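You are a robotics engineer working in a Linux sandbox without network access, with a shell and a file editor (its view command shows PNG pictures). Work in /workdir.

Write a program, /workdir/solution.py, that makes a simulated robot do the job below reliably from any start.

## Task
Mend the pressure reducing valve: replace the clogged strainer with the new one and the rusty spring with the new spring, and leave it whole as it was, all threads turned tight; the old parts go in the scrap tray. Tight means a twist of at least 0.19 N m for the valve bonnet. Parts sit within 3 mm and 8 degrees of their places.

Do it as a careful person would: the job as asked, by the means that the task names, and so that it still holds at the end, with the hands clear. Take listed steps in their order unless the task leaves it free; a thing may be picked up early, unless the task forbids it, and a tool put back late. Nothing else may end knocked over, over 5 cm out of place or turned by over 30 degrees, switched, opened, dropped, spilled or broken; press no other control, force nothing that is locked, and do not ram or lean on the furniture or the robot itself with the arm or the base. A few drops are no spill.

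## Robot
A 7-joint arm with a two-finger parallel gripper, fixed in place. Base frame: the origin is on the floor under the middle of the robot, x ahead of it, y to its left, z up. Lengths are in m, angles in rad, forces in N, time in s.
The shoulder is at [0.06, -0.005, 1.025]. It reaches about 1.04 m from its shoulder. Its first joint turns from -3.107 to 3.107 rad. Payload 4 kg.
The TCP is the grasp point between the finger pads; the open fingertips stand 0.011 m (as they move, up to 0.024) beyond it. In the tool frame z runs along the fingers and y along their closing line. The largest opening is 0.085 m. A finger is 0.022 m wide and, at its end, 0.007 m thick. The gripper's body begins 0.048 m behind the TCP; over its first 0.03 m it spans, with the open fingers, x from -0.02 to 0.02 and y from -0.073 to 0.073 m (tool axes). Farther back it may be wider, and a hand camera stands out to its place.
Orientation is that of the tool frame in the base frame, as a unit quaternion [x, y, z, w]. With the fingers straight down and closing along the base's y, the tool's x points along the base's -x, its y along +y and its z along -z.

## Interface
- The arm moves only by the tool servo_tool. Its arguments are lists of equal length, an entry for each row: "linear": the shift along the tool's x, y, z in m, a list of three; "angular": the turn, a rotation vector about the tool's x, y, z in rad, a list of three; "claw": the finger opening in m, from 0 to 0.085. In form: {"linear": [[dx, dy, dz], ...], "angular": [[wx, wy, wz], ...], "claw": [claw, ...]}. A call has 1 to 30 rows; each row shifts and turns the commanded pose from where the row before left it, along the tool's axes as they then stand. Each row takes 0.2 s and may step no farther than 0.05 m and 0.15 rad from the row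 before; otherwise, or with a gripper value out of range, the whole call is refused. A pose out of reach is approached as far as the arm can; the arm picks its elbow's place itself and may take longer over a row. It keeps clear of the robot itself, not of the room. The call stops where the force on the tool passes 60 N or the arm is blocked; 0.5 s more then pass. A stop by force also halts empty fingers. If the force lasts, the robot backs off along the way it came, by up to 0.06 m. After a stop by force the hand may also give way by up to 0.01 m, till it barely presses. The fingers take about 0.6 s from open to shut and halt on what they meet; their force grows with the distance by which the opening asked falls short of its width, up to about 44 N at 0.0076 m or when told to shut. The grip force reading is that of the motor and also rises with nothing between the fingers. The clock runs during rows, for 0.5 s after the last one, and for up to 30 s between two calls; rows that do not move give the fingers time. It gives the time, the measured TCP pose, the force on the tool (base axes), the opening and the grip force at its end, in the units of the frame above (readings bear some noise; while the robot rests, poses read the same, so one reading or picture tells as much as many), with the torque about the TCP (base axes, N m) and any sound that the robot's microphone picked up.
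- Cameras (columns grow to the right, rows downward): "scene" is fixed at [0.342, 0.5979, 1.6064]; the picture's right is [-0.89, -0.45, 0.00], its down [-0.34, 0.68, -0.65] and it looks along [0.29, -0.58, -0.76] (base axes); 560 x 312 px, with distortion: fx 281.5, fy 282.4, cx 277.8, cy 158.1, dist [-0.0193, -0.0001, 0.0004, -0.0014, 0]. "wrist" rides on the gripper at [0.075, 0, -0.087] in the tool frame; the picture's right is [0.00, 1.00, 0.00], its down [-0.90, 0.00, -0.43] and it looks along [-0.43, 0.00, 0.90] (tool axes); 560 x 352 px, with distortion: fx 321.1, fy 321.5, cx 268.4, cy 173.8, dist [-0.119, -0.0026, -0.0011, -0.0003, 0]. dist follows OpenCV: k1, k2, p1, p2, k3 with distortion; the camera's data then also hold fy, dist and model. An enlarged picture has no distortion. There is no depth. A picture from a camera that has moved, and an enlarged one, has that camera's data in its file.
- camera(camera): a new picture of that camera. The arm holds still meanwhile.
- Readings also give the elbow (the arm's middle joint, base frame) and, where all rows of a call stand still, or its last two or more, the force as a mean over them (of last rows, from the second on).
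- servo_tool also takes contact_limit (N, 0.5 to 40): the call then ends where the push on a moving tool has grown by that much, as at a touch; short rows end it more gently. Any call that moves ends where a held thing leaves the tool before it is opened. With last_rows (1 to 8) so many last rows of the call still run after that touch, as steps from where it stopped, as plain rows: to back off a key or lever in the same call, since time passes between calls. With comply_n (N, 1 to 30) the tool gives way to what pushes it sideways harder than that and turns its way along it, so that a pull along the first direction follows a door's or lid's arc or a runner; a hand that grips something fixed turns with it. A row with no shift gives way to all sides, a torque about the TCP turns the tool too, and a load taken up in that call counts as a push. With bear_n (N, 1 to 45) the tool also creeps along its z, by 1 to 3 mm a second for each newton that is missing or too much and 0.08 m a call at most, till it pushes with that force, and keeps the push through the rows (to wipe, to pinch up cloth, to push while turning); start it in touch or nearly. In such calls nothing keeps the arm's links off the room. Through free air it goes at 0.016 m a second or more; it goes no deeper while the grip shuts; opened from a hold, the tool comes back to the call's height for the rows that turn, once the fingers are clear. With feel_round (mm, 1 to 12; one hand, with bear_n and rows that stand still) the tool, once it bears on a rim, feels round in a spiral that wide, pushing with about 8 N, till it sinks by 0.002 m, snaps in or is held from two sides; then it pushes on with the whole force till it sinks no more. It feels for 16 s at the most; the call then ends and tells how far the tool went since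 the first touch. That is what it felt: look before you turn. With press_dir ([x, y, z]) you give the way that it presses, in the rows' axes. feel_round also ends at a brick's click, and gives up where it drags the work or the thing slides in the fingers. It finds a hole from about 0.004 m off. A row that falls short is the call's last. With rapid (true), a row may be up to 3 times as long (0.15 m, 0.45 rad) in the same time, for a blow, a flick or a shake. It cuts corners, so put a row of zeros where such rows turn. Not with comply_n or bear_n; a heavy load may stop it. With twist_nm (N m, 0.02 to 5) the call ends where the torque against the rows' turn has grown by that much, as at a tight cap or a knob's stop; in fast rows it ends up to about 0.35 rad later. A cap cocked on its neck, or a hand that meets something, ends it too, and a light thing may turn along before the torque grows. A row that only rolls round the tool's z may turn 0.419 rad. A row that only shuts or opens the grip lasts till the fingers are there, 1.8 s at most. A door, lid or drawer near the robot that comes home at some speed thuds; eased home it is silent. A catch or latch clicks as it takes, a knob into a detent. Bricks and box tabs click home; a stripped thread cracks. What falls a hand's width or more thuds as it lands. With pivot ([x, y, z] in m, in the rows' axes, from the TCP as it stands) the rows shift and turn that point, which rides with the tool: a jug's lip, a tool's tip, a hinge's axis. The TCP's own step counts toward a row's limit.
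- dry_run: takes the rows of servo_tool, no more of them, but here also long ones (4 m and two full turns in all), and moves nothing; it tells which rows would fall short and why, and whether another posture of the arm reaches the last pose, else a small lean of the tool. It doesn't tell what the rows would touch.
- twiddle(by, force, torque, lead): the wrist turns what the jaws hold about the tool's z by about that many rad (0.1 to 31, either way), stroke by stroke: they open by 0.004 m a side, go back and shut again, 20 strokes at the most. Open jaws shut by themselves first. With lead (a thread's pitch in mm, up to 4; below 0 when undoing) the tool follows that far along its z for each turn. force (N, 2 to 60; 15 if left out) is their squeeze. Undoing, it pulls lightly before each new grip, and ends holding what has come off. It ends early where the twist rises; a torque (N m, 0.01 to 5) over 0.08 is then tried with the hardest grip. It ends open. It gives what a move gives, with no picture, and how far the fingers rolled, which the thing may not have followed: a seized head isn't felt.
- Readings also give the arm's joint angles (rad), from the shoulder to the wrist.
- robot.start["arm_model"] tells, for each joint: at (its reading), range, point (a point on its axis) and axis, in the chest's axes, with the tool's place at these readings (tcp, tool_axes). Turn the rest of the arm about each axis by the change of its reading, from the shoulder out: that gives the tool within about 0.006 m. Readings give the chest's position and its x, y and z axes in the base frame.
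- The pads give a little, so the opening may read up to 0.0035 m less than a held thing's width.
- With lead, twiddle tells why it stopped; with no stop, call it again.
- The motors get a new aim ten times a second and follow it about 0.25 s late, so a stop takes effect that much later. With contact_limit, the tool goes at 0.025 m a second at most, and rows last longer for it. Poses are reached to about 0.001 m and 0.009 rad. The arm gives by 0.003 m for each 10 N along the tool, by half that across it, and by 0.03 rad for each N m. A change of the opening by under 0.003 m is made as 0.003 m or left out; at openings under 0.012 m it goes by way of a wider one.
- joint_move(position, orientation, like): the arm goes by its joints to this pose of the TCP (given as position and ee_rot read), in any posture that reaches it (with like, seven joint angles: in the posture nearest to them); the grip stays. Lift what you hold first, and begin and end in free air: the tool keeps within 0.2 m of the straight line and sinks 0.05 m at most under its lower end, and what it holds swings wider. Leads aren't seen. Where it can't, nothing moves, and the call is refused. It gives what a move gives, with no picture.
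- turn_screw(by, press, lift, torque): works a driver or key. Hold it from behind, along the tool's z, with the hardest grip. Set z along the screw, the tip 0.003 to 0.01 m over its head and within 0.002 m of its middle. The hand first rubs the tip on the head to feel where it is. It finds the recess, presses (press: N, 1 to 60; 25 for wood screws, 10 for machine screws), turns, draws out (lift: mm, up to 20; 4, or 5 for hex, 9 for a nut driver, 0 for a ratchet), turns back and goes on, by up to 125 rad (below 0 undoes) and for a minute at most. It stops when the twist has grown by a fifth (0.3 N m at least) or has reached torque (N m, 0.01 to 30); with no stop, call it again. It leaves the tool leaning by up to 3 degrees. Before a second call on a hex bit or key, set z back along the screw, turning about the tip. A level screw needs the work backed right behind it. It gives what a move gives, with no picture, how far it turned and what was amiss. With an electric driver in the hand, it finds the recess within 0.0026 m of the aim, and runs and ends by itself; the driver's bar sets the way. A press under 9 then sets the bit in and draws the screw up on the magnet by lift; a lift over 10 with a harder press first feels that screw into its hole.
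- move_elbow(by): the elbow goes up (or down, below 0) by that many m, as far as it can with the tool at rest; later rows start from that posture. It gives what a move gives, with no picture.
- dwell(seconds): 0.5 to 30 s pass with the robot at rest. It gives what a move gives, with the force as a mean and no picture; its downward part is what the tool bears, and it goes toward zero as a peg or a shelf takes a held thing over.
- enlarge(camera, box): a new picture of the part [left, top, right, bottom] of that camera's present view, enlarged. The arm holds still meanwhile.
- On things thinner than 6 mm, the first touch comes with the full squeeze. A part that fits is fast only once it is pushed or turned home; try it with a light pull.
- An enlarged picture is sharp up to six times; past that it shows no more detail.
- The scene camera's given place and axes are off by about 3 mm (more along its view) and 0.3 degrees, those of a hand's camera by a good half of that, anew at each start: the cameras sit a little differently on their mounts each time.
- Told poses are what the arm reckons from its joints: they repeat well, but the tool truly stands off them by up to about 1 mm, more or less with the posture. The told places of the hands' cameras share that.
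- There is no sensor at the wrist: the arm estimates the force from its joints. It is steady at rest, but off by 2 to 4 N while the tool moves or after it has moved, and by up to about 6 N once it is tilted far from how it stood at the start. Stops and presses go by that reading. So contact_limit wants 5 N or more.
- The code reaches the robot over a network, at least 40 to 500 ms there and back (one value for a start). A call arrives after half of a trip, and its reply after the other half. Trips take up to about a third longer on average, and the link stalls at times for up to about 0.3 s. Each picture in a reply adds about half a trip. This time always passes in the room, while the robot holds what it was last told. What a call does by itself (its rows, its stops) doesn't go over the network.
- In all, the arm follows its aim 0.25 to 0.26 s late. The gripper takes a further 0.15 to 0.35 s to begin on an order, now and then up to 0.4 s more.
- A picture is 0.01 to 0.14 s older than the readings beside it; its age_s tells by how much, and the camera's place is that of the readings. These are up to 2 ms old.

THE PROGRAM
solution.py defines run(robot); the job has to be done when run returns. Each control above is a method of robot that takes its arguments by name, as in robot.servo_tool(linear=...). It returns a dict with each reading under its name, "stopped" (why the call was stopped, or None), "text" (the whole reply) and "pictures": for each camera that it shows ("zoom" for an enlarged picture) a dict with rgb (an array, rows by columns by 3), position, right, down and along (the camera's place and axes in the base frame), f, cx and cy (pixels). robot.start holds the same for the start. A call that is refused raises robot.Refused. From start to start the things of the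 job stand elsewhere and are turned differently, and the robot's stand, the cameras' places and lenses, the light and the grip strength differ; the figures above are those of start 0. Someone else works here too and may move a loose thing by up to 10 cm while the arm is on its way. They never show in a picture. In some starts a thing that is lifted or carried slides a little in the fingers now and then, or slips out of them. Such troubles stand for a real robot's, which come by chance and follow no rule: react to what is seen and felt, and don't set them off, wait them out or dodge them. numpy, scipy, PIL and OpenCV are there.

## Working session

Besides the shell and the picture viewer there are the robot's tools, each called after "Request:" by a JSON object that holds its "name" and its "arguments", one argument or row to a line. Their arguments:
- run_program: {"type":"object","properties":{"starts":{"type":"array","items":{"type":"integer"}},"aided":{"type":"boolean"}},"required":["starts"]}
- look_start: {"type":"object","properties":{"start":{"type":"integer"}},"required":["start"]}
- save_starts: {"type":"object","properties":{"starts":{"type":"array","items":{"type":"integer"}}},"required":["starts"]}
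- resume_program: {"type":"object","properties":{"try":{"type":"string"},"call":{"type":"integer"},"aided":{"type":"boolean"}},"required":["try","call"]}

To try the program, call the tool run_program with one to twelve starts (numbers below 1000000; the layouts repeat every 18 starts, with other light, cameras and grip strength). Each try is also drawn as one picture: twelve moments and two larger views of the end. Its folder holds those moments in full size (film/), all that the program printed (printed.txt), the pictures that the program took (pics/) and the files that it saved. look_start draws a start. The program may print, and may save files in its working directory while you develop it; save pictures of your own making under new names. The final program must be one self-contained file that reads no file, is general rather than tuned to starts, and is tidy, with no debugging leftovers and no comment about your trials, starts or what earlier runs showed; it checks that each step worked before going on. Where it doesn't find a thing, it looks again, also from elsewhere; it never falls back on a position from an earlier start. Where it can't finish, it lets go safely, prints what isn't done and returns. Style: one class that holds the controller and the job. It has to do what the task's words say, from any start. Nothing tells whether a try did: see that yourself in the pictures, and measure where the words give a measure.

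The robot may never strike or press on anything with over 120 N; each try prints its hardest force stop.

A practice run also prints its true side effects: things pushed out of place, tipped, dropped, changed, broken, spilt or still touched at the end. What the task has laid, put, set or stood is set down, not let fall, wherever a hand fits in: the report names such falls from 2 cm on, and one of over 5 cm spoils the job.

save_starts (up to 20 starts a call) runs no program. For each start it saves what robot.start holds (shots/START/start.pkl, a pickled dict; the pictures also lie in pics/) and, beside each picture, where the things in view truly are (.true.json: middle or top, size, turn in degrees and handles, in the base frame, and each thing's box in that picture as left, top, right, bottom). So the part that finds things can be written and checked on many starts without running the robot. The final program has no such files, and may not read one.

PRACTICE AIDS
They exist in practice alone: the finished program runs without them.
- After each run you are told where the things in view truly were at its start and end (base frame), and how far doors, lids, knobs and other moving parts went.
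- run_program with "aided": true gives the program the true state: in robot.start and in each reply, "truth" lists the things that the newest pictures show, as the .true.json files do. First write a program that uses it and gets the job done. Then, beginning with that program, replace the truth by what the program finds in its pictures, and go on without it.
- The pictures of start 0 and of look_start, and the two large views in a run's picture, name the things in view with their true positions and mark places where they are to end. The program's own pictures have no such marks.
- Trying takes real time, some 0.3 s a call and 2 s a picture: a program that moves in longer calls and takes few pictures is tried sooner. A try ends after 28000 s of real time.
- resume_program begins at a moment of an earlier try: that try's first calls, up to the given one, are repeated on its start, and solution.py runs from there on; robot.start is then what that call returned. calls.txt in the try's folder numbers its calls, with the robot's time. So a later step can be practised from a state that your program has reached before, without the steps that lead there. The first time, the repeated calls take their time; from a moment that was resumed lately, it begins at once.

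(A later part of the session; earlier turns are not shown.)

```bash
cd /workdir/dev; sed -n 420,900p main.py
```

```text
WRIST_BEND, WRIST_TURN = 1.95, 2.7
CAMERA_LEAN = 25.5 * DEG
OPEN = 0.085
THREAD_PITCH, THREAD_TURNS = 2 * MM, 4.0
FIRM_TWIST, LEAST_TWIST = 0.6, 0.28
WHOLE = [NEW_STRAINER, CARTRIDGE, NEW_SPRING, PLATE, BONNET]
SCRAP = [OLD_SPRING, OLD_STRAINER]

# Merits from which a part counts as plainly seen, and as seen at all.
PLAIN, FAINT = 0.55, 0.38

# The map of the bench: its corner, its cells' size and their number along x and y.
MAP_CORNER, CELL, MAP_SHAPE = np.array([0.2, -0.85]), 2 * MM, (440, 800)
MAP_XY = MAP_CORNER + np.stack(np.indices(MAP_SHAPE), -1) * CELL
MAP_LEVELS = {"bench": (BENCH,), "yellow": (BENCH, BOARD), "red": (BENCH, TRAY_RIM), "grey": (STAND,),
              "green": (BOARD,), "rust": (BOARD,), "shiny": (BOARD,)}

# The hand with its closing line level: the camera stands out toward the heading; the fingers
# point straight down at lean 0, and more and more toward the heading as the lean grows.
Stance = namedtuple("Stance", "position heading lean")
Slab = namedtuple("Slab", "centre angle size")
HOME = Stance(np.array([0.52, 0.0, 1.15]), 0.0, 0.0)


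def tool_axes(stance):
    return Rotation.from_euler("ZYX", [stance.heading, -stance.lean, np.pi]).as_matrix()


def bearing_of(point):
    return np.arctan2(point[1] - SHOULDER[1], point[0] - SHOULDER[0])


def turn_of(stance):
    """How far the wrist is turned from the middle of its range."""
    return wrap(stance.heading - bearing_of(stance.position))


def raised(stance, by):
    return stance._replace(position=stance.position + UP * by)


def within_reach(stance):
    """Whether the arm gets there with its elbow up and its upper arm sloping forward."""
    fingers = tool_axes(stance)[:, 2]
    wrist = stance.position - fingers * HAND_LENGTH - SHOULDER
    span = np.linalg.norm(wrist)
    if not ARM_SPAN[0] < span < ARM_SPAN[1] or abs(turn_of(stance)) > WRIST_TURN:
        return False
    outward, rise = heading(np.arctan2(wrist[1], wrist[0])), np.arcsin(wrist[2] / span)
    rise += np.arccos((span ** 2 + UPPER_ARM ** 2 - FOREARM ** 2) / (2 * span * UPPER_ARM))
    forearm = unit(wrist - (outward * np.cos(rise) + UP * np.sin(rise)) * UPPER_ARM)
    return rise < 75 * DEG and forearm @ fingers > np.cos(WRIST_BEND)


def between(start, end, step, turn_step):
    """The stances on the straight way from one to another, without the wrist passing its stop."""
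    begin, last = (bearing_of(stance.position) + turn_of(stance) for stance in (start, end))
    shift, turn, lean = end.position - start.position, last - begin, end.lean - start.lean
    count = int(max(np.linalg.norm(shift) / step, np.hypot(turn, lean) / turn_step)) + 1
    return [Stance(start.position + shift * t, begin + turn * t, start.lean + lean * t)
            for t in np.arange(1, count + 1) / count]


def through(stops, step, turn_step):
    """The stances along some stops, the first one included."""
    way = stops[:1]
    for stop in stops[1:]:
        if np.abs(np.hstack(stop) - np.hstack(way[-1])).max() > 0.1 * MM:
            way += between(way[-1], stop, step, turn_step)
    return way


def shell(boxes, spacing):
    """Points over the faces of some boxes."""
    clouds = [block(*box, spacing) for box in boxes]
    return np.vstack([c[np.any((c == c.min(0)) | (c == c.max(0)), 1)] for c in clouds])


HAND_SHELL = shell(HAND_BLOCKS, 8)


def cells_of(points):
    cells = np.round((points[..., :2] - MAP_CORNER) / CELL).astype(int)
    return tuple(np.moveaxis(np.clip(cells, 0, np.array(MAP_SHAPE) - 1), -1, 0))


def headroom(relief, stance, points):
    """The least height above the relief of some points that ride with the hand."""
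    world = stance.position + points @ tool_axes(stance).T
    return np.min(world[:, 2] - relief[cells_of(world)])


def grown(mask, by):
    return cv2.dilate(mask.astype(np.uint8), disc(by / CELL)) > 0


def slab_axes(slab):
    return Rotation.from_rotvec(UP * slab.angle).as_matrix()


def inset(slab, xy):
    """How far inside a rectangle some places lie."""
    return np.min(np.array(slab.size) / 2 - np.abs((xy - slab.centre) @ slab_axes(slab)[:2, :2]), -1)


def fit_slab(evidence, size):
    """The rectangle of that size that the evidence fills best, or None."""
    def contrast(centres, angle, band):
        total = 0
        for sign in (-1, 1):
            x, y = np.array(size) / 2 / MM + sign * band
            rim = block((-x, x), (-y, y), (0, 0), 10)
            rim = rim[np.any((rim == rim.max(0))[:, :2] | (rim == rim.min(0))[:, :2], 1)]
            xy = centres[:, None] + (rim @ slab_axes(Slab(None, angle, size)).T)[:, :2]
            total = total - sign * lookup(evidence, (xy - MAP_CORNER)[..., ::-1] / CELL).mean(1)
        return total.max(), angle, centres[total.argmax()]

    width = round(min(size) / CELL)
    centres = MAP_XY[::5, ::5][cv2.blur(evidence, (width, width))[::5, ::5] > 0.4]
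    if not len(centres):
        return None
    _, angle, centre = max((contrast(centres, a * DEG, 12) for a in range(0, 180, 10)), key=first)
    for span, turn, band in ((12 * MM, 2 * DEG, 5), (3 * MM, 0.5 * DEG, 2)):
        centres = centre + grid(span, span / 4)[:, :2]
        _, angle, centre = max((contrast(centres, angle + k * turn, band) for k in range(-4, 5)), key=first)
    return Slab(centre, angle, size) if contrast(centre[None], angle, 10)[0] > 0.35 else None


def first(entry):
    return entry[0]


def is_symmetric(part):
    return part.rests[-1] <= np.pi / 2


def flipped(part, pose):
    return Pose(along(pose, part.height), -pose.axis)


def guesses_at(part, xy, ground, tilts):
    """Poses of a part on the ground, for some tilts and all headings."""
    poses = []
    for tilt in tilts:
        count = max(1, round(np.sin(tilt) * max(24, part.height / (2.5 * MM))))
        level = is_symmetric(part) and np.isclose(tilt, np.pi / 2)
        poses += [resting(part, xy, ground, tilt, 2 * np.pi * k / count) for k in range(count // (1 + level))]
    return poses


def pitch_in_hand(pose):
    """The lean at which the hand holds a part upright; pose is in the tool frame."""
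    return np.arctan2(pose.axis[0], -pose.axis[2])


def next_rest(part, pitch, any_way_up):
    """The tilt at which to set down a part that is held at some pitch, and the lean that gives it."""
    choices = [(rest, wrap(pitch - sign * rest)) for rest in part.rests for sign in (1, -1)]
    choices = [(rest, lean) for rest, lean in choices if -21 * DEG < lean < 68 * DEG]
    if any_way_up:
        choices.sort(key=lambda choice: abs(choice[1]))
    lean = np.clip(pitch, -20 * DEG, 65 * DEG)
    return choices[0] if choices else (abs(pitch - lean), lean)


class ValveMender:
    """Drives the arm through the repair. A step that goes wrong raises RuntimeError; the job then
    takes stock of where everything is and goes on from there."""

    def __init__(self, robot):
        self.robot = robot
        self.read(robot.start)
        self.claw = OPEN
        self.lens = robot.start["pictures"]["wrist"]
        self.mounts = []
        self.sync(self.lens)
        self.lens_offset = np.zeros(3)
        self.tone = None
        self.maps = {name: np.zeros(MAP_SHAPE, np.float32) for name in MAP_LEVELS}
        self.overview = []
        self.board = self.tray = self.stand = self.valve = None
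        self.stack = [OLD_STRAINER, CARTRIDGE, OLD_SPRING, PLATE, BONNET]
        self.loose = {NEW_STRAINER: None, NEW_SPRING: None}
        self.last_place = {}
        self.held = self.in_hand = self.shown_in_hand = None
        self.tight = False
        self.abandoned = []

    # Moving

    def read(self, reply):
        self.reply = reply
        self.position = np.array(reply["position"], float)
        self.axes = Rotation.from_quat(reply["ee_rot"]).as_matrix()
        self.fresh = True

    def sync(self, picture):
        """Takes the hand's pose from a picture's camera data, which are steadier than the readings."""
        camera = np.column_stack([picture[key] for key in ("right", "down", "along", "position")])
        if self.fresh:
            self.mounts.append(self.axes.T @ (camera - np.outer(self.position, (0, 0, 0, 1))))
        self.fresh = False
        self.mount = np.mean(self.mounts, 0)
        self.axes = Rotation.from_matrix(camera[:, :3] @ self.mount[:, :3].T).as_matrix()
        self.position = camera[:, 3] - self.axes @ self.mount[:, 3]

    def stance(self):
        side = self.axes[:, 1]
        return Stance(self.position, np.arctan2(side[0], -side[1]), np.arctan2(self.axes[2, 0], -self.axes[2, 2]))

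    def rows(self, stances):
        position, axes = self.position, self.axes
        linear, angular = [], []
        for stance in stances:
            linear.append(((stance.position - position) @ axes).tolist())
            angular.append(Rotation.from_matrix(axes.T @ tool_axes(stance)).as_rotvec().tolist())
            position, axes = stance.position, tool_axes(stance)
        return {"linear": linear, "angular": angular, "claw": [float(self.claw)] * len(stances)}

    def servo(self, **rows):
        """One call of the arm; tells whether it ran to its end, and raises if the held part is gone."""
        self.read(self.robot.servo_tool(**rows))
        part = self.held
        if part and self.reply["finger_gap"] < part.width * 0.6:
            self.held = None
            self.lose(part, self.position, "slipped out of the fingers")
        return not self.reply["stopped"]

    def follow(self, stances, **guard):
        """Goes through stances that lie close together; tells whether nothing stopped the hand."""
        return all(self.servo(**self.rows(stances[k:k + 30]), **guard) for k in range(0, len(stances), 30))

    def move(self, target, step=0.04, **guard):
        return self.follow(between(self.stance(), target, step, 0.13), **guard)

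    def roll(self, angle, lead=0.0, step=0.4, **guard):
        """Turns clockwise about the tool's axis, following a thread; gives the angle it turned."""
        before, count = turn_of(self.stance()), int(abs(angle) / step) + 1
        self.servo(linear=[[0, 0, lead * angle / count / (2 * np.pi)]] * count,
                   angular=[[0, 0, angle / count]] * count, claw=[self.claw] * count, **guard)
        return before - turn_of(self.stance())

    def grip(self, opening):
        self.claw = float(min(opening, OPEN))
        self.servo(linear=[[0, 0, 0]], angular=[[0, 0, 0]], claw=[self.claw])

    def arrived(self, target):
        turn = Rotation.from_matrix(self.axes.T @ tool_axes(target)).magnitude()
        return np.linalg.norm(self.position - target.position) < 6 * MM and turn < 3 * DEG

    def riders(self):
        """Points on the hand and on what it holds, in the tool frame."""
        if self.held:
            return np.vstack([HAND_SHELL, shell(finger_blocks(self.held.width), 4),
                              skin(self.held, self.in_hand, 4 * MM)])
        return np.vstack([HAND_SHELL, *(shell(finger_blocks(gap), 8) for gap in (self.claw, self.reply["finger_gap"]))])

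    def route(self, target):
        """Stances that lead to a target, or to as near above it as is safe, low over what is in the way."""
        start = self.stance()
        stops = [start, target]
        if abs(wrap(target.heading - start.heading)) > 5 * DEG:
            stops[1:1] = [stance._replace(lean=20 * DEG) for stance in stops if stance.lean > 35 * DEG]
        way = through(stops, 0.025, 0.11)
        relief, riders = cv2.dilate(np.maximum(self.relief(), BENCH), disc(12 * MM / CELL)), self.riders()
        heights = np.array([stance.position[2] for stance in way])
        safe = heights + [14 * MM - headroom(relief, stance, riders) for stance in way]
        apart = np.abs(np.subtract.outer(range(len(way)), range(len(way))))
        ramps = np.max(safe - 0.02 * np.maximum(apart - 1, 0), 1)
        way = [raised(stance, by) for stance, by in zip(way, np.maximum(ramps - heights, 0))]
        return [start, *way, raised(target, max(0, safe[-1] - heights[-1]))]

    def travel(self, target):
        for _ in range(2):
            if self.contorted():
                self.swing(HOME)
            way = through(self.route(target), 0.04, 0.13)
            if self.follow(way[1:]) and not self.contorted():
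                if not self.arrived(way[-1]) and np.linalg.norm(self.position - way[-1].position) < 0.012:
                    self.move(way[-1])
                if self.arrived(way[-1]):
                    return
            self.swing(HOME)
        raise RuntimeError("the arm cannot get to where it should")

    def can_travel(self, target):
        way = self.route(target)
        way = way[1::len(way) // 28 + 1] + [target]
        return "every row is in reach" in self.robot.dry_run(**self.rows(way))["text"]

    def contorted(self):
        return abs(wrap(self.reply["joint angles"][0] - bearing_of(self.position))) > 1.3

    def swing(self, target):
        """Goes by the joints to a stance high over the bench, into the arm's plain posture."""
        if self.position[2] < HOME.position[2] - 0.1:
            self.move(raised(self.stance(), HOME.position[2] - 0.1 - self.position[2]))
        try:
            self.read(self.robot.joint_move(
                position=target.position.tolist(),
                orientation=Rotation.from_matrix(tool_axes(target)).as_quat().tolist(),
                like=[float(bearing_of(target.position)), 0.3, 0, 1.3, 0, 1.4, float(turn_of(target))]))
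        except self.robot.Refused:
            self.move(target)

    # Seeing

    def look(self, point=None, span=0.05, seeking=None):
        """A view from the hand: all of it, or enlarged to a span round a point.

        What is known to stand in the way, other than the part sought, is masked.
        """
        rows, columns = self.lens["rgb"].shape[:2]
        size, eye = np.array([columns, rows]), self.position + self.axes @ self.mount[:, 3]
        box, distance = [0, 0, columns, rows], eye[2] - BENCH
        if point is not None:
            x, y, distance = (point - eye) @ self.axes @ self.mount[:, :3]
            half = np.minimum(self.lens["f"] * span / distance / rows, 0.5) * size
            centre = np.array([x, y]) / distance * self.lens["f"] + (self.lens["cx"], self.lens["cy"])
            centre = np.clip(centre, half, size - half)
            box = [int(edge) for edge in (*(centre - half), *(centre + half))]
        picture = self.robot.enlarge(camera="wrist", box=box)["pictures"]["zoom"]
        self.sync(picture)
        if self.tone is None:
            self.tone = bench_tone(picture["rgb"])
        view = make_view(picture, self.tone, distance)
        view.eye += self.lens_offset @ view.axes
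        if seeking is None or seeking is not self.held:
            for box in finger_blocks(self.reply["finger_gap"]):
                blot_out(view, self.position + block(*box) @ self.axes.T)
            if self.held:
                blot_out(view, skin(self.held, self.held_pose(), 5 * MM))
            for part, pose in self.loose.items():
                if pose and part is not seeking:
                    blot_out(view, skin(part, pose, 5 * MM))
        if seeking is BODY:
            for part in self.stack:
                points = skin(part, self.seat_of(part), 5 * MM)
                blot_out(view, points[points[:, 2] > BODY.seat + BODY.height - 2 * MM])
        return view

    def held_pose(self):
        return Pose(self.position + self.axes @ self.in_hand.foot, self.axes @ self.in_hand.axis)

    def seat_of(self, part):
        return Pose(np.array([*self.valve, part.seat]), UP)

    def hide_valve(self, view):
        for points in self.valve_shapes(1e3)[1:]:
            blot_out(view, points)

    def chart(self, views):
        """Enters views into the map, each place from the view that sees it most steeply."""
        steepest = np.full(MAP_SHAPE, 0.6)
        for view in views:
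            self.hide_valve(view)
            uv = {z: project(view, np.dstack([MAP_XY, np.full(MAP_SHAPE, z)])) for z in (BENCH, STAND, BOARD, TRAY_RIM)}
            height = view.eye[2] - BENCH
            steepness = height / np.hypot(height, np.linalg.norm(MAP_XY - view.eye[:2], axis=2))
            seen = (steepness > steepest) & (lookup(view.clear, uv[BENCH]) * lookup(view.clear, uv[TRAY_RIM]) > 0.99)
            steepest[seen] = steepness[seen]
            for name, levels in MAP_LEVELS.items():
                self.maps[name][seen] = np.min([lookup(view.tints[name], uv[z]) for z in levels], 0)[seen]
        self.board = fit_slab(self.maps["yellow"], BOARD_SIZE) or self.board
        self.tray = fit_slab(self.maps["red"], TRAY_SIZE) or self.tray

    def survey(self, shift=0.0):
        """Maps the whole bench from above, and finds the board, the tray and the valve's stand."""
        self.overview = []
        x = 0.5 if self.stand is None else self.stand.centre[0] - 0.09
        for y in np.linspace(-0.45, 0.39, 4)[::1 if self.position[1] < 0 else -1]:
            self.swing(Stance(np.array([x - abs(shift), y + shift, 1.14]), 0.0, CAMERA_LEAN))
            if self.claw < OPEN:
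                self.grip(OPEN)
            self.overview.append(self.look())
        self.swing(HOME)
        self.chart(self.overview)
        stand = fit_slab(self.maps["grey"], STAND_SIZE)
        if stand:
            facing = stand.angle + np.pi * (np.cos(stand.angle - bearing_of(stand.centre)) > 0)
            self.stand = stand._replace(angle=facing)
            if self.valve is None or np.linalg.norm(self.valve - stand.centre) > 8 * MM:
                self.valve = stand.centre

    def valve_shapes(self, spacing):
        """Points on the stand's plate, on its fittings and on each part in the valve."""
        if self.valve is None:
            return []
        origin = np.array([*self.valve, BENCH])
        return ([origin + block(*box, spacing) @ slab_axes(self.stand).T for box in STAND_BLOCKS]
                + [skin(part, self.seat_of(part), min(spacing, 5) * MM) for part in (BODY, *self.stack)])

    def terrain(self):
        """The height of the level surface at each place (0 off the bench), and where bulky things stand."""
        ground = np.full(MAP_SHAPE, BENCH, np.float32)
        known = self.maps["bench"] > 0.5
        for slab, top in ((self.board, BOARD), (self.tray, TRAY_FLOOR), (self.stand, STAND)):
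            if slab:
                ground[inset(slab, MAP_XY) > 0] = top
        known = cv2.morphologyEx(known.astype(np.uint8), cv2.MORPH_OPEN, disc(2)) | (ground > BENCH + MM)
        if not known.any():
            return ground, np.zeros(MAP_SHAPE, bool)
        extent = cv2.fillConvexPoly(np.zeros_like(known), cv2.convexHull(cv2.findNonZero(known)), 1)
        void = np.cumsum(extent, 0) == 0
        ground[void] = 0
        square = np.ones((round(0.09 / CELL),) * 2, np.uint8)
        return ground, cv2.morphologyEx((~void & (known == 0)).astype(np.uint8), cv2.MORPH_OPEN, square) > 0

    def cloth(self):
        return grown(cv2.blur(self.maps["red"], (15, 15)) > 0.6, 0.04)

    def relief(self, without=None):
        """The height of whatever stands at each place. Bulky things are taken to rise steeply
        from their near edge, but for cloth."""
        relief, bulky = self.terrain()
        count = np.cumsum(bulky, 0)
        depth = (count - np.maximum.accumulate(np.where(bulky, 0, count), 0)) * CELL
        tallest = np.where(self.cloth(), 0.04, 0.28)
        relief[bulky] = BENCH + np.minimum(0.02 + 2.2 * depth, tallest)[bulky]
        if self.tray:
            relief[np.abs(inset(self.tray, MAP_XY) - 2 * MM) < 3 * MM] = TRAY_RIM
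        shapes = self.valve_shapes(3) + [skin(part, pose, 2 * MM) for part, pose in self.loose.items()
                                         if pose and part is not without]
        for points in shapes:
            np.maximum.at(relief, cells_of(points), points[:, 2])
        for part, place in self.last_place.items():
            if part in self.loose and not self.loose[part] and part not in (self.held, without):
                around = np.linalg.norm(MAP_XY - place[:2], axis=2) < part.radius + 0.02
                relief[around] = max(relief[around].max(), BENCH) + part.height
        return cv2.dilate(relief, np.ones((3, 3), np.uint8))

    def watch(self, part, pose, span=15 * MM, sunk=0.0):
        """Looks for a part close to an expected pose; gives its merit and pose, and the view."""
        view = self.look(middle(part, pose), max(part.radius, part.height / 3) + 0.03, part)
        view.sunk = sunk
        turns = (0, -10 * DEG, 10 * DEG) if np.sin(tilt_of(pose)) > 0.2 else (0,)
        axes = [Rotation.from_rotvec(UP * turn).apply(pose.axis) for turn in turns]
        guesses = [Pose(middle(part, pose) - axis * part.height / 2, axis) for axis in axes]
        starts = search([view], part, guesses, grid(span, 2 * MM), 1.2 * MM)[:2]
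        return (*best_fit([view], part, starts, (9, 9, 0.1, 0.1, 0.1, 20)), view)

    def hover(self, part, pose):
        """Goes over a part so that the hand's camera has it in view, leaning out if it is far."""
        top = skin(part, pose, 5 * MM)[:, 2].max()
        point = np.array([*middle(part, pose)[:2], top + 0.045])
        stances = [Stance(point, bearing_of(point), lean * DEG) for lean in (0, 15, 30)]
        self.travel(next(filter(within_reach, stances), stances[-1]))

    def see_seated(self, part, span=8 * MM):
        """Where a part sits in the valve, from where the hand is (None if it does not show), and the view."""
        below = [BODY, *self.stack][-2] if part in self.stack else None
        sunk = below.seat + below.height - part.seat if part in (OLD_STRAINER, NEW_STRAINER, CARTRIDGE) else 0.0
        merit_, pose, view = self.watch(part, self.seat_of(part), span, sunk)
        return pose if merit_ > FAINT else None, view

    def calibrate(self):
        """Sees the bonnet from all round; that gives the valve's axis and the camera's true place."""
        point = np.array([*self.valve, BONNET.seat + BONNET.height + 0.045])
        bearing = bearing_of(point)
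        rows, values = [], []
        for back, turn in ((0.07, 0.0), (0.0, 2.0), (0.0, 0.0), (0.0, -2.0)):
            self.travel(Stance(point - heading(bearing) * back, bearing + turn, 0.0))
            pose, view = self.see_seated(BONNET, 15 * MM)
            if pose is None:
                raise RuntimeError("the bonnet does not show on the valve")
            ray = along(pose, 0.9 * BONNET.height) - view.eye
            rows.append(np.hstack([np.eye(2), (np.outer(ray[:2] / ray[2], UP) - np.eye(2, 3)) @ view.axes.T]))
            values.append(pose.foot[:2])
        rows, values = np.vstack([*rows, 0.1 * np.eye(5)[2:]]), np.hstack([*values, np.zeros(3)])
        solution = np.linalg.lstsq(rows, values, rcond=None)[0]
        if np.abs(rows @ solution - values).max() > MM:
            raise RuntimeError("the views of the bonnet disagree")
        self.valve, self.lens_offset = solution[:2], self.lens_offset + solution[2:]

    def candidates(self, part):
        """Places where the survey shows something like the part, the likeliest first."""
        ground, bulky = self.terrain()
        bulky &= ~self.cloth()
        expected = self.last_place.get(part, self.board.centre if self.board else self.valve)
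        odds = 1 / (1 + np.sum((MAP_XY - expected[:2]) ** 2, 2) / 0.5 ** 2)
        odds[(inset(self.stand, MAP_XY) > -0.01) | grown(bulky, 0.025)] *= 0.4
```

```bash
cd /workdir/dev; sed -n 900,1420p main.py
```

```text
        odds[(inset(self.stand, MAP_XY) > -0.01) | grown(bulky, 0.025)] *= 0.4
        odds[bulky | (ground == 0)] = 0
        for other, pose in self.loose.items():
            if pose:
                odds[np.linalg.norm(MAP_XY - middle(other, pose)[:2], axis=2) < other.radius + 8 * MM] = 0
        share = sum(self.maps[tint] * (tint != "yellow" or ground < BOARD - MM) for tint in part.tints)
        blob, around = (cv2.GaussianBlur(share * (ground > 0), (0, 0), k * part.radius / CELL) for k in (0.5, 2))
        evidence = (blob - 0.7 * around) * odds
        for view in self.overview:
            self.hide_valve(view)
        found = []
        while evidence.max() > 0.04 and len(found) < 30:
            cell = np.unravel_index(evidence.argmax(), MAP_SHAPE)
            xy = MAP_XY[cell]
            evidence[np.linalg.norm(MAP_XY - xy, axis=2) < 0.02 + part.height / 4] = 0
            views = sorted(self.overview, key=lambda view: np.linalg.norm(view.eye[:2] - xy))[:2]
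            guesses = guesses_at(part, xy, ground[cell], part.rests)
            score, pose = search(views, part, guesses, grid(0.012 + part.height / 4, 3 * MM), 2 * MM)[0]
            found.append((score * odds[cells_of(middle(part, pose))], middle(part, pose)))
        places = []
        for _, place in sorted(found, key=first, reverse=True):
            if all(np.linalg.norm(place - other) > 0.025 for other in places):
                places.append(place)
        return places

    def vantages(self, point):
        """Two stances from which the camera sees a point closely, from different sides."""
        options = []
        for turn, lean in product((0, 90, -90, 45, -45), (25, 0, 35, -15)):
            stance = Stance(None, bearing_of(point) + turn * DEG, lean * DEG)
            eye = point - tool_axes(stance) @ self.mount[:, 2] * 0.22
            stance = stance._replace(position=eye - tool_axes(stance) @ self.mount[:, 3])
            if within_reach(stance):
                options.append((eye, stance))
        if not options:
            return []
        _, other = max(options, key=lambda option: min(np.linalg.norm(option[0] - options[0][0]), 0.09))
        return [options[0][1], other]

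    def inspect(self, part, place):
        """Works out from two close views how a part lies near a place; gives its merit and pose."""
        ground, relief = self.terrain()[0], self.relief(part)
        level = max(float(ground[cells_of(place)]), BENCH)
        highest = max(level, relief[np.linalg.norm(MAP_XY - place[:2], axis=2) < 0.03].max())
        point, views = np.array([*place[:2], (level + highest) / 2 + part.radius]), []
        for stance in self.vantages(point):
            self.travel(stance)
            views.append(self.look(point, 0.05 + part.height / 3, part))
        best = (0.0, None)
        if not views or np.linalg.norm(views[0].eye - views[1].eye) < 0.03:
            return best
        askew = np.arange(0, 91 if is_symmetric(part) else 181, 15) * DEG
        for tilts, rises in ((part.rests, [0]), (askew, np.arange(0, highest - level + 8 * MM, 5 * MM))):
            shifts = likely_shifts(views, part, np.array([*place[:2], level + part.radius]),
                                   grid(0.015 + part.height / 5, 2.5 * MM, rises))
            starts = search(views, part, guesses_at(part, place, level, tilts), shifts, 1.6 * MM)[:5]
            best = max(best, best_fit(views, part, starts, (9, 9, 3, 8, 8, 20)), key=first)
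            if best[0] > PLAIN:
                break
        return best[0], best[1] and self.settled(part, best[1], ground)

    def settled(self, part, pose, ground):
        """The pose itself, or the resting pose on level ground that it is close to."""
        if is_symmetric(part) and pose.axis[2] < 0:
            pose = flipped(part, pose)
        centre = middle(part, pose)
        tilt = part.rests[np.argmin(np.abs(np.array(part.rests) - tilt_of(pose)))]
        for level in (float(ground[cells_of(centre)]), BENCH, BOARD):
            rest = resting(part, centre, level, tilt, np.arctan2(pose.axis[1], pose.axis[0]))
            if abs(middle(part, rest)[2] - centre[2]) < 3 * MM and abs(tilt - tilt_of(pose)) < 7 * DEG:
                return rest
        return pose

    def lose(self, part, place, why):
        self.loose[part], self.last_place[part] = None, place
        raise RuntimeError(f"the {part.name} {why}")

    def find(self, part):
        """Finds a part whose place is not known, looking from other places if need be."""
        for shift in (None, 0.06, -0.06):
            if shift:
                self.survey(shift)
            places = self.candidates(part)[:4]
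            if part in self.last_place:
                near_valve = np.linalg.norm(self.last_place[part][:2] - self.valve) < 0.04
                places.insert(0 if near_valve else 1, self.seat_of(part).foot if near_valve else self.last_place[part])
            best = (FAINT, None)
            for place in places:
                best = max(best, self.inspect(part, place), key=first)
                if best[0] > PLAIN:
                    break
            pose = best[1]
            if pose is None:
                continue
            off = pose.foot - self.seat_of(part).foot
            if np.linalg.norm(off[:2]) < 0.012 and abs(off[2]) < 2.5 * MM and tilt_of(pose) < 6 * DEG:
                self.valve = pose.foot[:2]
                del self.loose[part]
                self.stack.append(part)
            else:
                self.loose[part] = pose
            return
        raise RuntimeError(f"the {part.name} is nowhere to be seen")

    def confirm(self, part):
        """Looks at a loose part from where the hand is; gives how far it is from where it was."""
        before = self.loose[part]
        merit_, pose, _ = self.watch(part, before)
        if merit_ < FAINT:
            self.lose(part, middle(part, before), "is not where it was")
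        self.loose[part] = pose
        return np.linalg.norm(middle(part, pose) - middle(part, before))

    def see_in_hand(self, pose, span):
        """How the held part shows near a pose in the tool frame: as that pose has it, shifted, and
        shifted and turned; for each the merit and the pose."""
        part = self.held
        view = self.look(middle(part, self.held_pose()), part.radius + part.height / 4 + 0.02, part)
        view.eye, view.axes = (view.eye - self.position) @ self.axes, view.axes @ self.axes
        shifts = grid(span, 2 * MM)[:, (0, 2, 1)]
        axes = [Rotation.from_rotvec((0, turn * DEG, 0)).apply(pose.axis) for turn in range(-42, 43, 7)]
        guesses = [Pose(along(pose, part.hold) - axis * part.hold, axis) for axis in axes]
        return [(verdict([view], part, pose), pose)] + [
            best_fit([view], part, search([view], part, starts, shifts, 1.2 * MM)[:3], (5, 0.5, 5, 0.1, turn, 0.1))
            for starts, turn in (([pose], 0.1), (guesses, 10))]

    def check_hold(self):
        """Follows the held part if it plainly has slid or turned in the fingers."""
        part = self.held
        options = self.see_in_hand(self.shown_in_hand, 12 * MM)
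        merit_, seen = options[np.argmax([score - doubt for (score, _), doubt in zip(options, (0, 0.05, 0.14))])]
        if merit_ > FAINT:
            shift = (middle(part, seen) - middle(part, self.shown_in_hand)) * (1, 0, 1)
            axis = unit(seen.axis * (1, 0, 1))
            self.in_hand = Pose(middle(part, self.in_hand) + shift - axis * part.height / 2, axis)
            self.shown_in_hand = seen

    # Handling

    def grasp_at(self, part, pose, heading_, lean, depth):
        """The stance whose fingertips reach some depth past the part's holding point."""
        stance = Stance(None, heading_, lean)
        axes = tool_axes(stance)
        hold = max(part.hold, 19 * MM * abs(pose.axis @ axes[:, 0]))
        return stance._replace(position=along(pose, hold) + axes[:, 2] * (depth - tip_length(part.width)))

    def plan_grasp(self, part):
        """The best way to take a loose part: clear of its neighbours, and toward having it upright.

        Gives the part's pose (either end up, if they are alike), heading, lean, depth and opening.
        """
        relief, pose = self.relief(part), self.loose[part]
        roomy = cv2.dilate(relief, disc(12 * MM / CELL))
        closed = shell(finger_blocks(part.width), 3)
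        hands = {part.width + play: np.vstack([HAND_SHELL, closed, shell(finger_blocks(part.width + play), 3)])
                 for play in (18 * MM, 11 * MM, 6 * MM)}
        options = []
        for pose in [pose] + [flipped(part, pose)] * int(is_symmetric(part) and tilt_of(pose) > 70 * DEG):
            headings = np.arctan2(pose.axis[1], pose.axis[0]) + np.array([0, np.pi])
            if np.sin(tilt_of(pose)) < 0.1:
                headings = bearing_of(pose.foot) + np.arange(-6, 7) * np.pi / 8
            for heading_ in headings:
                tilt = np.arctan2(pose.axis @ heading(heading_), pose.axis[2])
                for lean in (np.clip(-tilt, -0.5, 0.5), *np.array([-32, -25, -12, 0, 15, 30]) * DEG):
                    pitch = wrap(tilt + lean)
                    rest, last_lean = next_rest(part, pitch, part in SCRAP)
                    cost = abs(last_lean) + abs(lean) * (1 + 0.5 * np.sign(lean) * np.cos(heading_ - bearing_of(pose.foot)))
                    cost += 0 if part in SCRAP else 3 * rest + (abs(pitch) > 5 * DEG)
                    deepest = 6 * MM + 8 * MM * abs(np.sin(pitch))
                    for (opening, hand), depth in product(hands.items(), np.arange(deepest, 2.5 * MM, -1.5 * MM)):
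                        stance = self.grasp_at(part, pose, heading_, lean, depth)
                        if not within_reach(stance):
                            break
                        if headroom(relief, stance, hand) > 1.5 * MM:
                            cost += 0.1 * abs(turn_of(stance)) + 0.6 * (headroom(roomy, stance, hand) < 0)
                            cost += 40 * (deepest - depth) + 80 * (max(hands) - opening)
                            options.append((cost, pose, heading_, lean, depth, opening))
                            break
        for _, *plan in sorted(options, key=first)[:12]:
            if abs(plan[2]) < 5 * DEG or self.can_travel(self.grasp_at(part, *plan[:4])):
                return plan
        raise RuntimeError(f"the fingers cannot get at the {part.name}")

    def seize(self, part, pose, stance):
        """From just above, goes down round a part and closes the fingers on it."""
        if not self.move(stance, 8 * MM, contact_limit=7) and self.position[2] > stance.position[2] + 2 * MM:
            self.move(raised(self.stance(), 0.03))
            raise RuntimeError(f"the fingers met something on their way to the {part.name}")
        if not self.arrived(stance):
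            raise RuntimeError(f"the hand fell short of the {part.name}")
        self.close_on(part, pose)

    def close_on(self, part, pose):
        opening = self.claw
        self.grip(0)
        if abs(self.reply["finger_gap"] - part.width) > 4 * MM:
            self.grip(opening)
            raise RuntimeError(f"the fingers did not close on the {part.name}")
        self.held = part
        self.in_hand = self.in_tool(part, pose)
        if part in self.stack:
            self.stack.remove(part)
        self.loose[part] = None
        _, self.shown_in_hand = self.see_in_hand(self.in_hand, 0)[1]
        self.in_hand = self.in_tool(part, pose)

    def in_tool(self, part, pose):
        """A pose in the tool frame, once the fingers have centred the part between them."""
        axis = unit(pose.axis @ self.axes * (1, 0, 1))
        return Pose((along(pose, part.hold) - self.position) @ self.axes * (1, 0, 1) - axis * part.hold, axis)

    def pick_up(self, part):
        """Takes a loose part, once two looks in a row have shown it in the same place."""
        for _ in range(4):
            self.loose[part], *plan, opening = self.plan_grasp(part)
            self.claw = opening
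            stance = self.grasp_at(part, self.loose[part], *plan)
            self.travel(raised(stance, skin(part, self.loose[part], 5 * MM)[:, 2].max() + 0.055 - stance.position[2]))
            self.chart([self.look()])
            if self.confirm(part) > 4 * MM:
                continue
            stance = self.grasp_at(part, self.loose[part], *plan)
            self.move(raised(stance, skin(part, self.loose[part], 5 * MM)[:, 2].max() + 0.032 - stance.position[2]))
            if self.confirm(part) < 2.5 * MM:
                self.seize(part, self.loose[part], self.grasp_at(part, self.loose[part], *plan))
                self.move(raised(self.stance(), 0.02), 0.01)
                return
        raise RuntimeError(f"the {part.name} does not keep still")

    def stance_for(self, foot, heading_, lean):
        """The stance that brings the held part's foot to a point."""
        stance = Stance(None, heading_, lean)
        return stance._replace(position=foot - tool_axes(stance) @ self.in_hand.foot)

    def plan_spot(self, in_tray, wish):
        """A stance that sets the held part on a free spot, near the one wished for if there is one."""
        part, (ground, _), relief = self.held, self.terrain(), self.relief()
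        rest, lean = next_rest(part, pitch_in_hand(self.in_hand), in_tray)
        if in_tray:
            free = (inset(self.tray, MAP_XY) > 0) & grown(self.maps["red"] > 0.5, 0.012)
        else:
            free = (self.maps["bench"] > 0.4) & (ground < BENCH + MM) | (self.maps["yellow"] > 0.4) & (ground > BOARD - MM)
        free &= (ground > 0) & (relief < ground + MM) & (cv2.erode(ground, disc(1)) == ground)
        room = cv2.distanceTransform(free.astype(np.uint8), cv2.DIST_L2, 5) * CELL
        edge = cv2.distanceTransform((ground > 0).astype(np.uint8), cv2.DIST_L2, 5) * CELL
        cost = np.linalg.norm(MAP_XY - self.position[:2], axis=2) + 0.25 * (ground > BOARD - MM)
        cost += 5 * np.maximum(0, (0.035 if in_tray else 0.06) - room) + 4 * np.maximum(0, 0.11 - edge)
        if wish is not None:
            cost += 20 * np.minimum(np.linalg.norm(MAP_XY - wish, axis=2), 0.03)
        cost[room < np.hypot(part.radius, np.sin(rest) * part.height / 2) + 6 * MM] = np.inf
        cost[1::2] = cost[:, 1::2] = np.inf
        cells = np.column_stack(np.unravel_index(np.argsort(cost, None)[:np.isfinite(cost).sum()], MAP_SHAPE))
        hand = np.vstack([HAND_SHELL, shell(finger_blocks(part.width), 3), shell(finger_blocks(part.width + 0.014), 3)])
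        roomy, body = cv2.dilate(relief, disc(8 * MM / CELL)), skin(part, self.in_hand, 3 * MM)
        for extra, turns in product((0, 15 * DEG, 30 * DEG) if in_tray else (0,), ([0], [-1.5, 1.5])):
            if lean > 35 * DEG and turns != [0]:
                continue
            for cell, turn in product(map(tuple, cells), turns):
                stance = Stance(np.array([*MAP_XY[cell], ground[cell]]), bearing_of(MAP_XY[cell]) + turn, lean + extra)
                axes = tool_axes(stance)
                offset = axes @ middle(part, self.in_hand)
                offset[2] = np.min(body @ axes[2])
                stance = stance._replace(position=stance.position - offset)
                regrasp = raised(stance._replace(lean=-25 * DEG if rest else 0.0), 0.05)
                if (within_reach(stance) and (in_tray or within_reach(regrasp))
                        and headroom(roomy, stance, hand) > 0.5 * MM):
                    return stance, MAP_XY[cell]
        raise RuntimeError(f"there is no free spot for the {part.name}")

    def set_down(self, in_tray=False):
        """Sets the held part down gently, as near upright as the hand can turn it."""
        part = self.held
        stance, spot = self.plan_spot(in_tray, None)
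        for _ in range(5):
            self.travel(raised(stance._replace(lean=stance.lean * (stance.lean < 35 * DEG)), 0.045))
            self.chart([self.look()])
            self.check_hold()
            wish, (stance, spot) = spot, self.plan_spot(in_tray, spot)
            if np.linalg.norm(spot - wish) < 0.02:
                break
        self.travel(raised(stance, 0.015))
        self.move(raised(stance, 8 * MM), 0.01)
        self.move(raised(stance, -6 * MM), 3 * MM, contact_limit=5)
        if not self.arrived(stance):
            raise RuntimeError(f"the {part.name} did not come down on its spot")
        pose = self.settled(part, self.held_pose(), self.terrain()[0])
        self.let_go()
        self.loose[part] = pose
        self.hover(part, pose)
        self.confirm(part)

    def let_go(self):
        part, self.held = self.held, None
        self.grip(part.width + 0.014)
        self.move(raised(self.stance(), 0.02), 0.01)

    # The valve

    def check_stack(self):
        top = self.topmost()
        self.hover(top, self.seat_of(top))
        return self.see_top()

    def topmost(self):
        return self.stack[-1] if self.stack else BODY

    def see_top(self):
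        """Follows the valve's axis, and gives how far off it the topmost part sits; if that part does
        not show there, it counts as lost."""
        top = self.topmost()
        pose, _ = self.see_seated(BONNET if top is BONNET else BODY)
        if pose and (top is not BONNET or np.linalg.norm(pose.foot[:2] - self.valve) < 3 * MM):
            self.valve = self.valve + 0.8 * (pose.foot[:2] - self.valve)
        if top not in (BODY, BONNET):
            pose, _ = self.see_seated(top)
        if pose is None and top is BODY:
            raise RuntimeError("the valve's body does not show")
        if pose is None or np.linalg.norm(pose.foot[:2] - self.valve) > 3.5 * MM:
            self.lose(self.stack.pop(), self.seat_of(top).foot, "does not sit in the valve")
        return pose.foot - self.seat_of(top).foot

    def take_out(self, part):
        """Lifts the topmost part out of the valve."""
        self.claw = part.width + 0.018
        off = self.check_stack()
        pose = Pose(self.seat_of(part).foot + off * (part is not BONNET), UP)
        stance = self.grasp_at(part, pose, bearing_of(pose.foot), 0.0, 6 * MM)
        if part is BONNET:
            self.unscrew(stance)
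        else:
            self.seize(part, pose, stance)
        top = self.topmost()
        self.move(raised(self.stance(), top.seat + top.height + 0.02 - self.held_pose().foot[2]), 0.015)

    def regrip_bonnet(self, height, turn):
        """Opens, winds the wrist to a turn, and grips the bonnet again with the TCP at a height."""
        self.grip(BONNET.width + 0.018)
        self.roll(turn_of(self.stance()) - turn)
        stance = Stance(np.array([*self.valve, height]), bearing_of(self.valve) + turn, 0.0)
        self.sync(self.robot.camera(camera="wrist")["pictures"]["wrist"])
        self.move(stance, 0.01)
        self.grip(0)
        if abs(self.reply["finger_gap"] - BONNET.width) > 4 * MM:
            self.grip(OPEN)
            raise RuntimeError("the fingers did not close on the bonnet")

    def unscrew(self, stance):
        """Turns the bonnet off its thread, stroke by stroke, until a light pull lifts it."""
        if not self.move(stance, 8 * MM, contact_limit=8):
            self.move(raised(self.stance(), 0.06))
            raise RuntimeError("the fingers met something on their way to the bonnet")
        self.tight, turned = False, 0.0
        for goal in (THREAD_TURNS + np.array([0.2, 0.8, 1.6, 2.4])) * 2 * np.pi:
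            for _ in range(8):
                if turned > goal - 0.1:
                    break
                rise = min(turned / (2 * np.pi), THREAD_TURNS) * THREAD_PITCH
                stroke = min(2 * WRIST_TURN, goal - turned)
                self.regrip_bonnet(stance.position[2] + rise, -stroke / 2 if stroke == goal - turned else -WRIST_TURN)
                turned -= self.roll(-stroke, THREAD_PITCH)
            start = self.stance()
            if self.move(raised(start, 5 * MM), 2 * MM, contact_limit=10):
                rise = THREAD_TURNS * THREAD_PITCH + self.position[2] - start.position[2]
                return self.close_on(BONNET, Pose(self.seat_of(BONNET).foot + UP * rise, UP))
            self.move(start)
        self.grip(OPEN)
        raise RuntimeError("the bonnet does not come off")

    def put_in(self, part):
        """Lowers the held part onto its seat, feeling for it if it catches on the way."""
        top, bearing = self.topmost(), bearing_of(self.valve)
        entry = top.seat + top.height
        aside = np.array([*self.valve, entry + 0.018]) - heading(bearing) * (part.radius + top.radius)
        self.travel(self.stance_for(aside, bearing, 0.0))
        off = self.see_top() * (part is not BONNET)
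        above = np.array([*self.valve, entry]) + off * (1 - 0.8 * MM / max(np.linalg.norm(off), 0.8 * MM))
        depth = entry - part.seat - THREAD_TURNS * THREAD_PITCH * (part is BONNET)
        self.move(self.stance_for(above + UP * 0.012, bearing, 0.0), 0.015)
        for nudge in [0 * UP] + [heading(bearing + k * np.pi / 2) * 1.8 * MM for k in (0, 2, 1, 3)]:
            self.check_hold()
            lean = pitch_in_hand(self.in_hand)
            if abs(lean) > 10 * DEG:
                raise RuntimeError(f"the {part.name} has tipped in the fingers")
            self.move(self.stance_for(above + nudge + UP * 3 * MM, bearing, lean), 8 * MM)
            self.move(self.stance_for(above + nudge - UP * (depth + 3 * MM), bearing, lean), 4 * MM, contact_limit=6)
            fingers_down = self.position[2] - tip_length(part.width) < BODY.seat + BODY.height + 2.5 * MM
            if entry - self.held_pose().foot[2] > (4 * MM if fingers_down else depth - 2.2 * MM):
                break
            self.move(raised(self.stance(), entry + 0.01 - self.held_pose().foot[2]), 8 * MM)
        else:
            raise RuntimeError(f"the {part.name} does not go onto its seat")
        del self.loose[part]
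        self.stack.append(part)
        if part is BONNET:
            self.held = None
            self.tighten(THREAD_TURNS)
        else:
            self.let_go()
            self.check_stack()

    def tighten(self, turns):
        """Screws the gripped bonnet down from some turns above its seat; the last bit goes by feel."""
        height, turned, twists = self.position[2], 0.0, [0.0]
        snug, wary = (turns - 0.2) * 2 * np.pi, 0.0
        while not self.tight and turned < (turns + 1) * 2 * np.pi:
            room = turn_of(self.stance()) + WRIST_TURN
            if room < 0.2:
                self.regrip_bonnet(height - min(turned / (2 * np.pi), turns) * THREAD_PITCH, WRIST_TURN)
            elif wary <= turned < snug - 0.1:
                turned += self.roll(min(room, snug - turned), THREAD_PITCH, twist_nm=0.6)
                wary = turned + 0.5 * bool(self.reply["stopped"])
            else:
                turned += self.roll(0.1 if twists[-1] < 0.17 else 0.04, THREAD_PITCH)
                twists.append(self.reply["moment"][2])
                self.tight = twists[-1] > FIRM_TWIST or len(twists) > 15 and np.median(twists[-15:]) > LEAST_TWIST
        print(f"The bonnet was turned {turned / (2 * np.pi):.2f} times, up to {max(twists):.2f} N m.")
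        self.grip(BONNET.width + 0.018)
        self.check_stack()

    def retighten(self, part):
        self.claw = part.width + 0.018
        self.check_stack()
        stance = self.grasp_at(part, self.seat_of(part), bearing_of(self.valve), 0.0, 6 * MM)
        self.move(stance, 8 * MM, contact_limit=8)
        self.regrip_bonnet(stance.position[2], WRIST_TURN)
        self.tighten(0.0)

    # The job

    def in_tray(self, part):
        pose = self.loose.get(part)
        return bool(pose and self.tray) and inset(self.tray, middle(part, pose)[:2]) > 0.01 and middle(part, pose)[2] < TRAY_RIM + 5 * MM

    def move_aside(self, part):
        self.pick_up(part)
        self.set_down(part in SCRAP)

    def remove(self, part):
        self.take_out(part)
        self.set_down(part in SCRAP)

    def install(self, part):
        """Puts a loose part into the valve, or first sets it up so that it can be taken from above."""
        self.pick_up(part)
        if abs(pitch_in_hand(self.in_hand)) > 8 * DEG:
            self.set_down()
        else:
            self.put_in(part)

    def prepare(self, _):
        for shift in (0.0, 0.06, -0.06):
            self.survey(shift)
            if self.stand and self.tray:
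                return self.calibrate()
        raise RuntimeError("the valve or the tray is nowhere to be seen")

    def next_step(self):
        """What to do next and with which part; None once the job is done."""
        loose = {part: pose for part, pose in self.loose.items() if part not in self.abandoned}
        if not self.lens_offset.any():
            return self.prepare, BODY
        for part, pose in loose.items():
            if pose is None:
                return self.find, part
        for part, pose in loose.items():
            in_the_way = np.linalg.norm(middle(part, pose)[:2] - self.valve) < 0.035 + part.radius
            if in_the_way or part in SCRAP and not self.in_tray(part):
                return self.move_aside, part
        if self.stack != WHOLE[:len(self.stack)]:
            return self.remove, self.stack[-1]
        if len(self.stack) < len(WHOLE):
            return self.install, WHOLE[len(self.stack)]
        if not self.tight:
            return self.retighten, BONNET
        return None

    def recover(self):
        """After a mishap: empties the hand, and takes stock of the bench and the valve."""
        if self.held:
            self.set_down()
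        self.survey()

    def run(self):
        self.swing(HOME)
        failures, shaken = Counter(), False
        for _ in range(80):
            step = (lambda _: self.recover(), None) if shaken else self.next_step()
            if step is None:
                break
            action, part = step
            try:
                action(part)
                shaken = False
            except (RuntimeError, self.robot.Refused) as trouble:
                print(f"{self.reply['time']:.0f} s: {trouble}")
                shaken = self.lens_offset.any()
                failures[part] += 1
                if failures[part] > 6:
                    if part not in SCRAP or part in self.stack:
                        break
                    self.abandoned.append(part)
        self.finish()

    def finish(self):
        """Lets go of anything still held, draws the hand back and tells how the job stands."""
        if self.held:
            try:
                self.move(raised(self.stance(), BENCH - self.held_pose().foot[2] - 0.01), 0.01, contact_limit=5)
                self.let_go()
            except RuntimeError as trouble:
                print(trouble)
        self.claw = OPEN if self.position[2] > 0.9 else self.claw
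        self.swing(HOME)
        undone = [f"the {part.name} is not in the valve" for part in WHOLE if part not in self.stack]
        undone += [f"the {part.name} is not in the scrap tray" for part in SCRAP if not self.in_tray(part)]
        undone += ["the bonnet is not tightened"] * (not self.tight)
        print("Not done: " + "; ".join(undone) if undone else "The valve is mended.")


def run(robot):
    ValveMender(robot).run()
```

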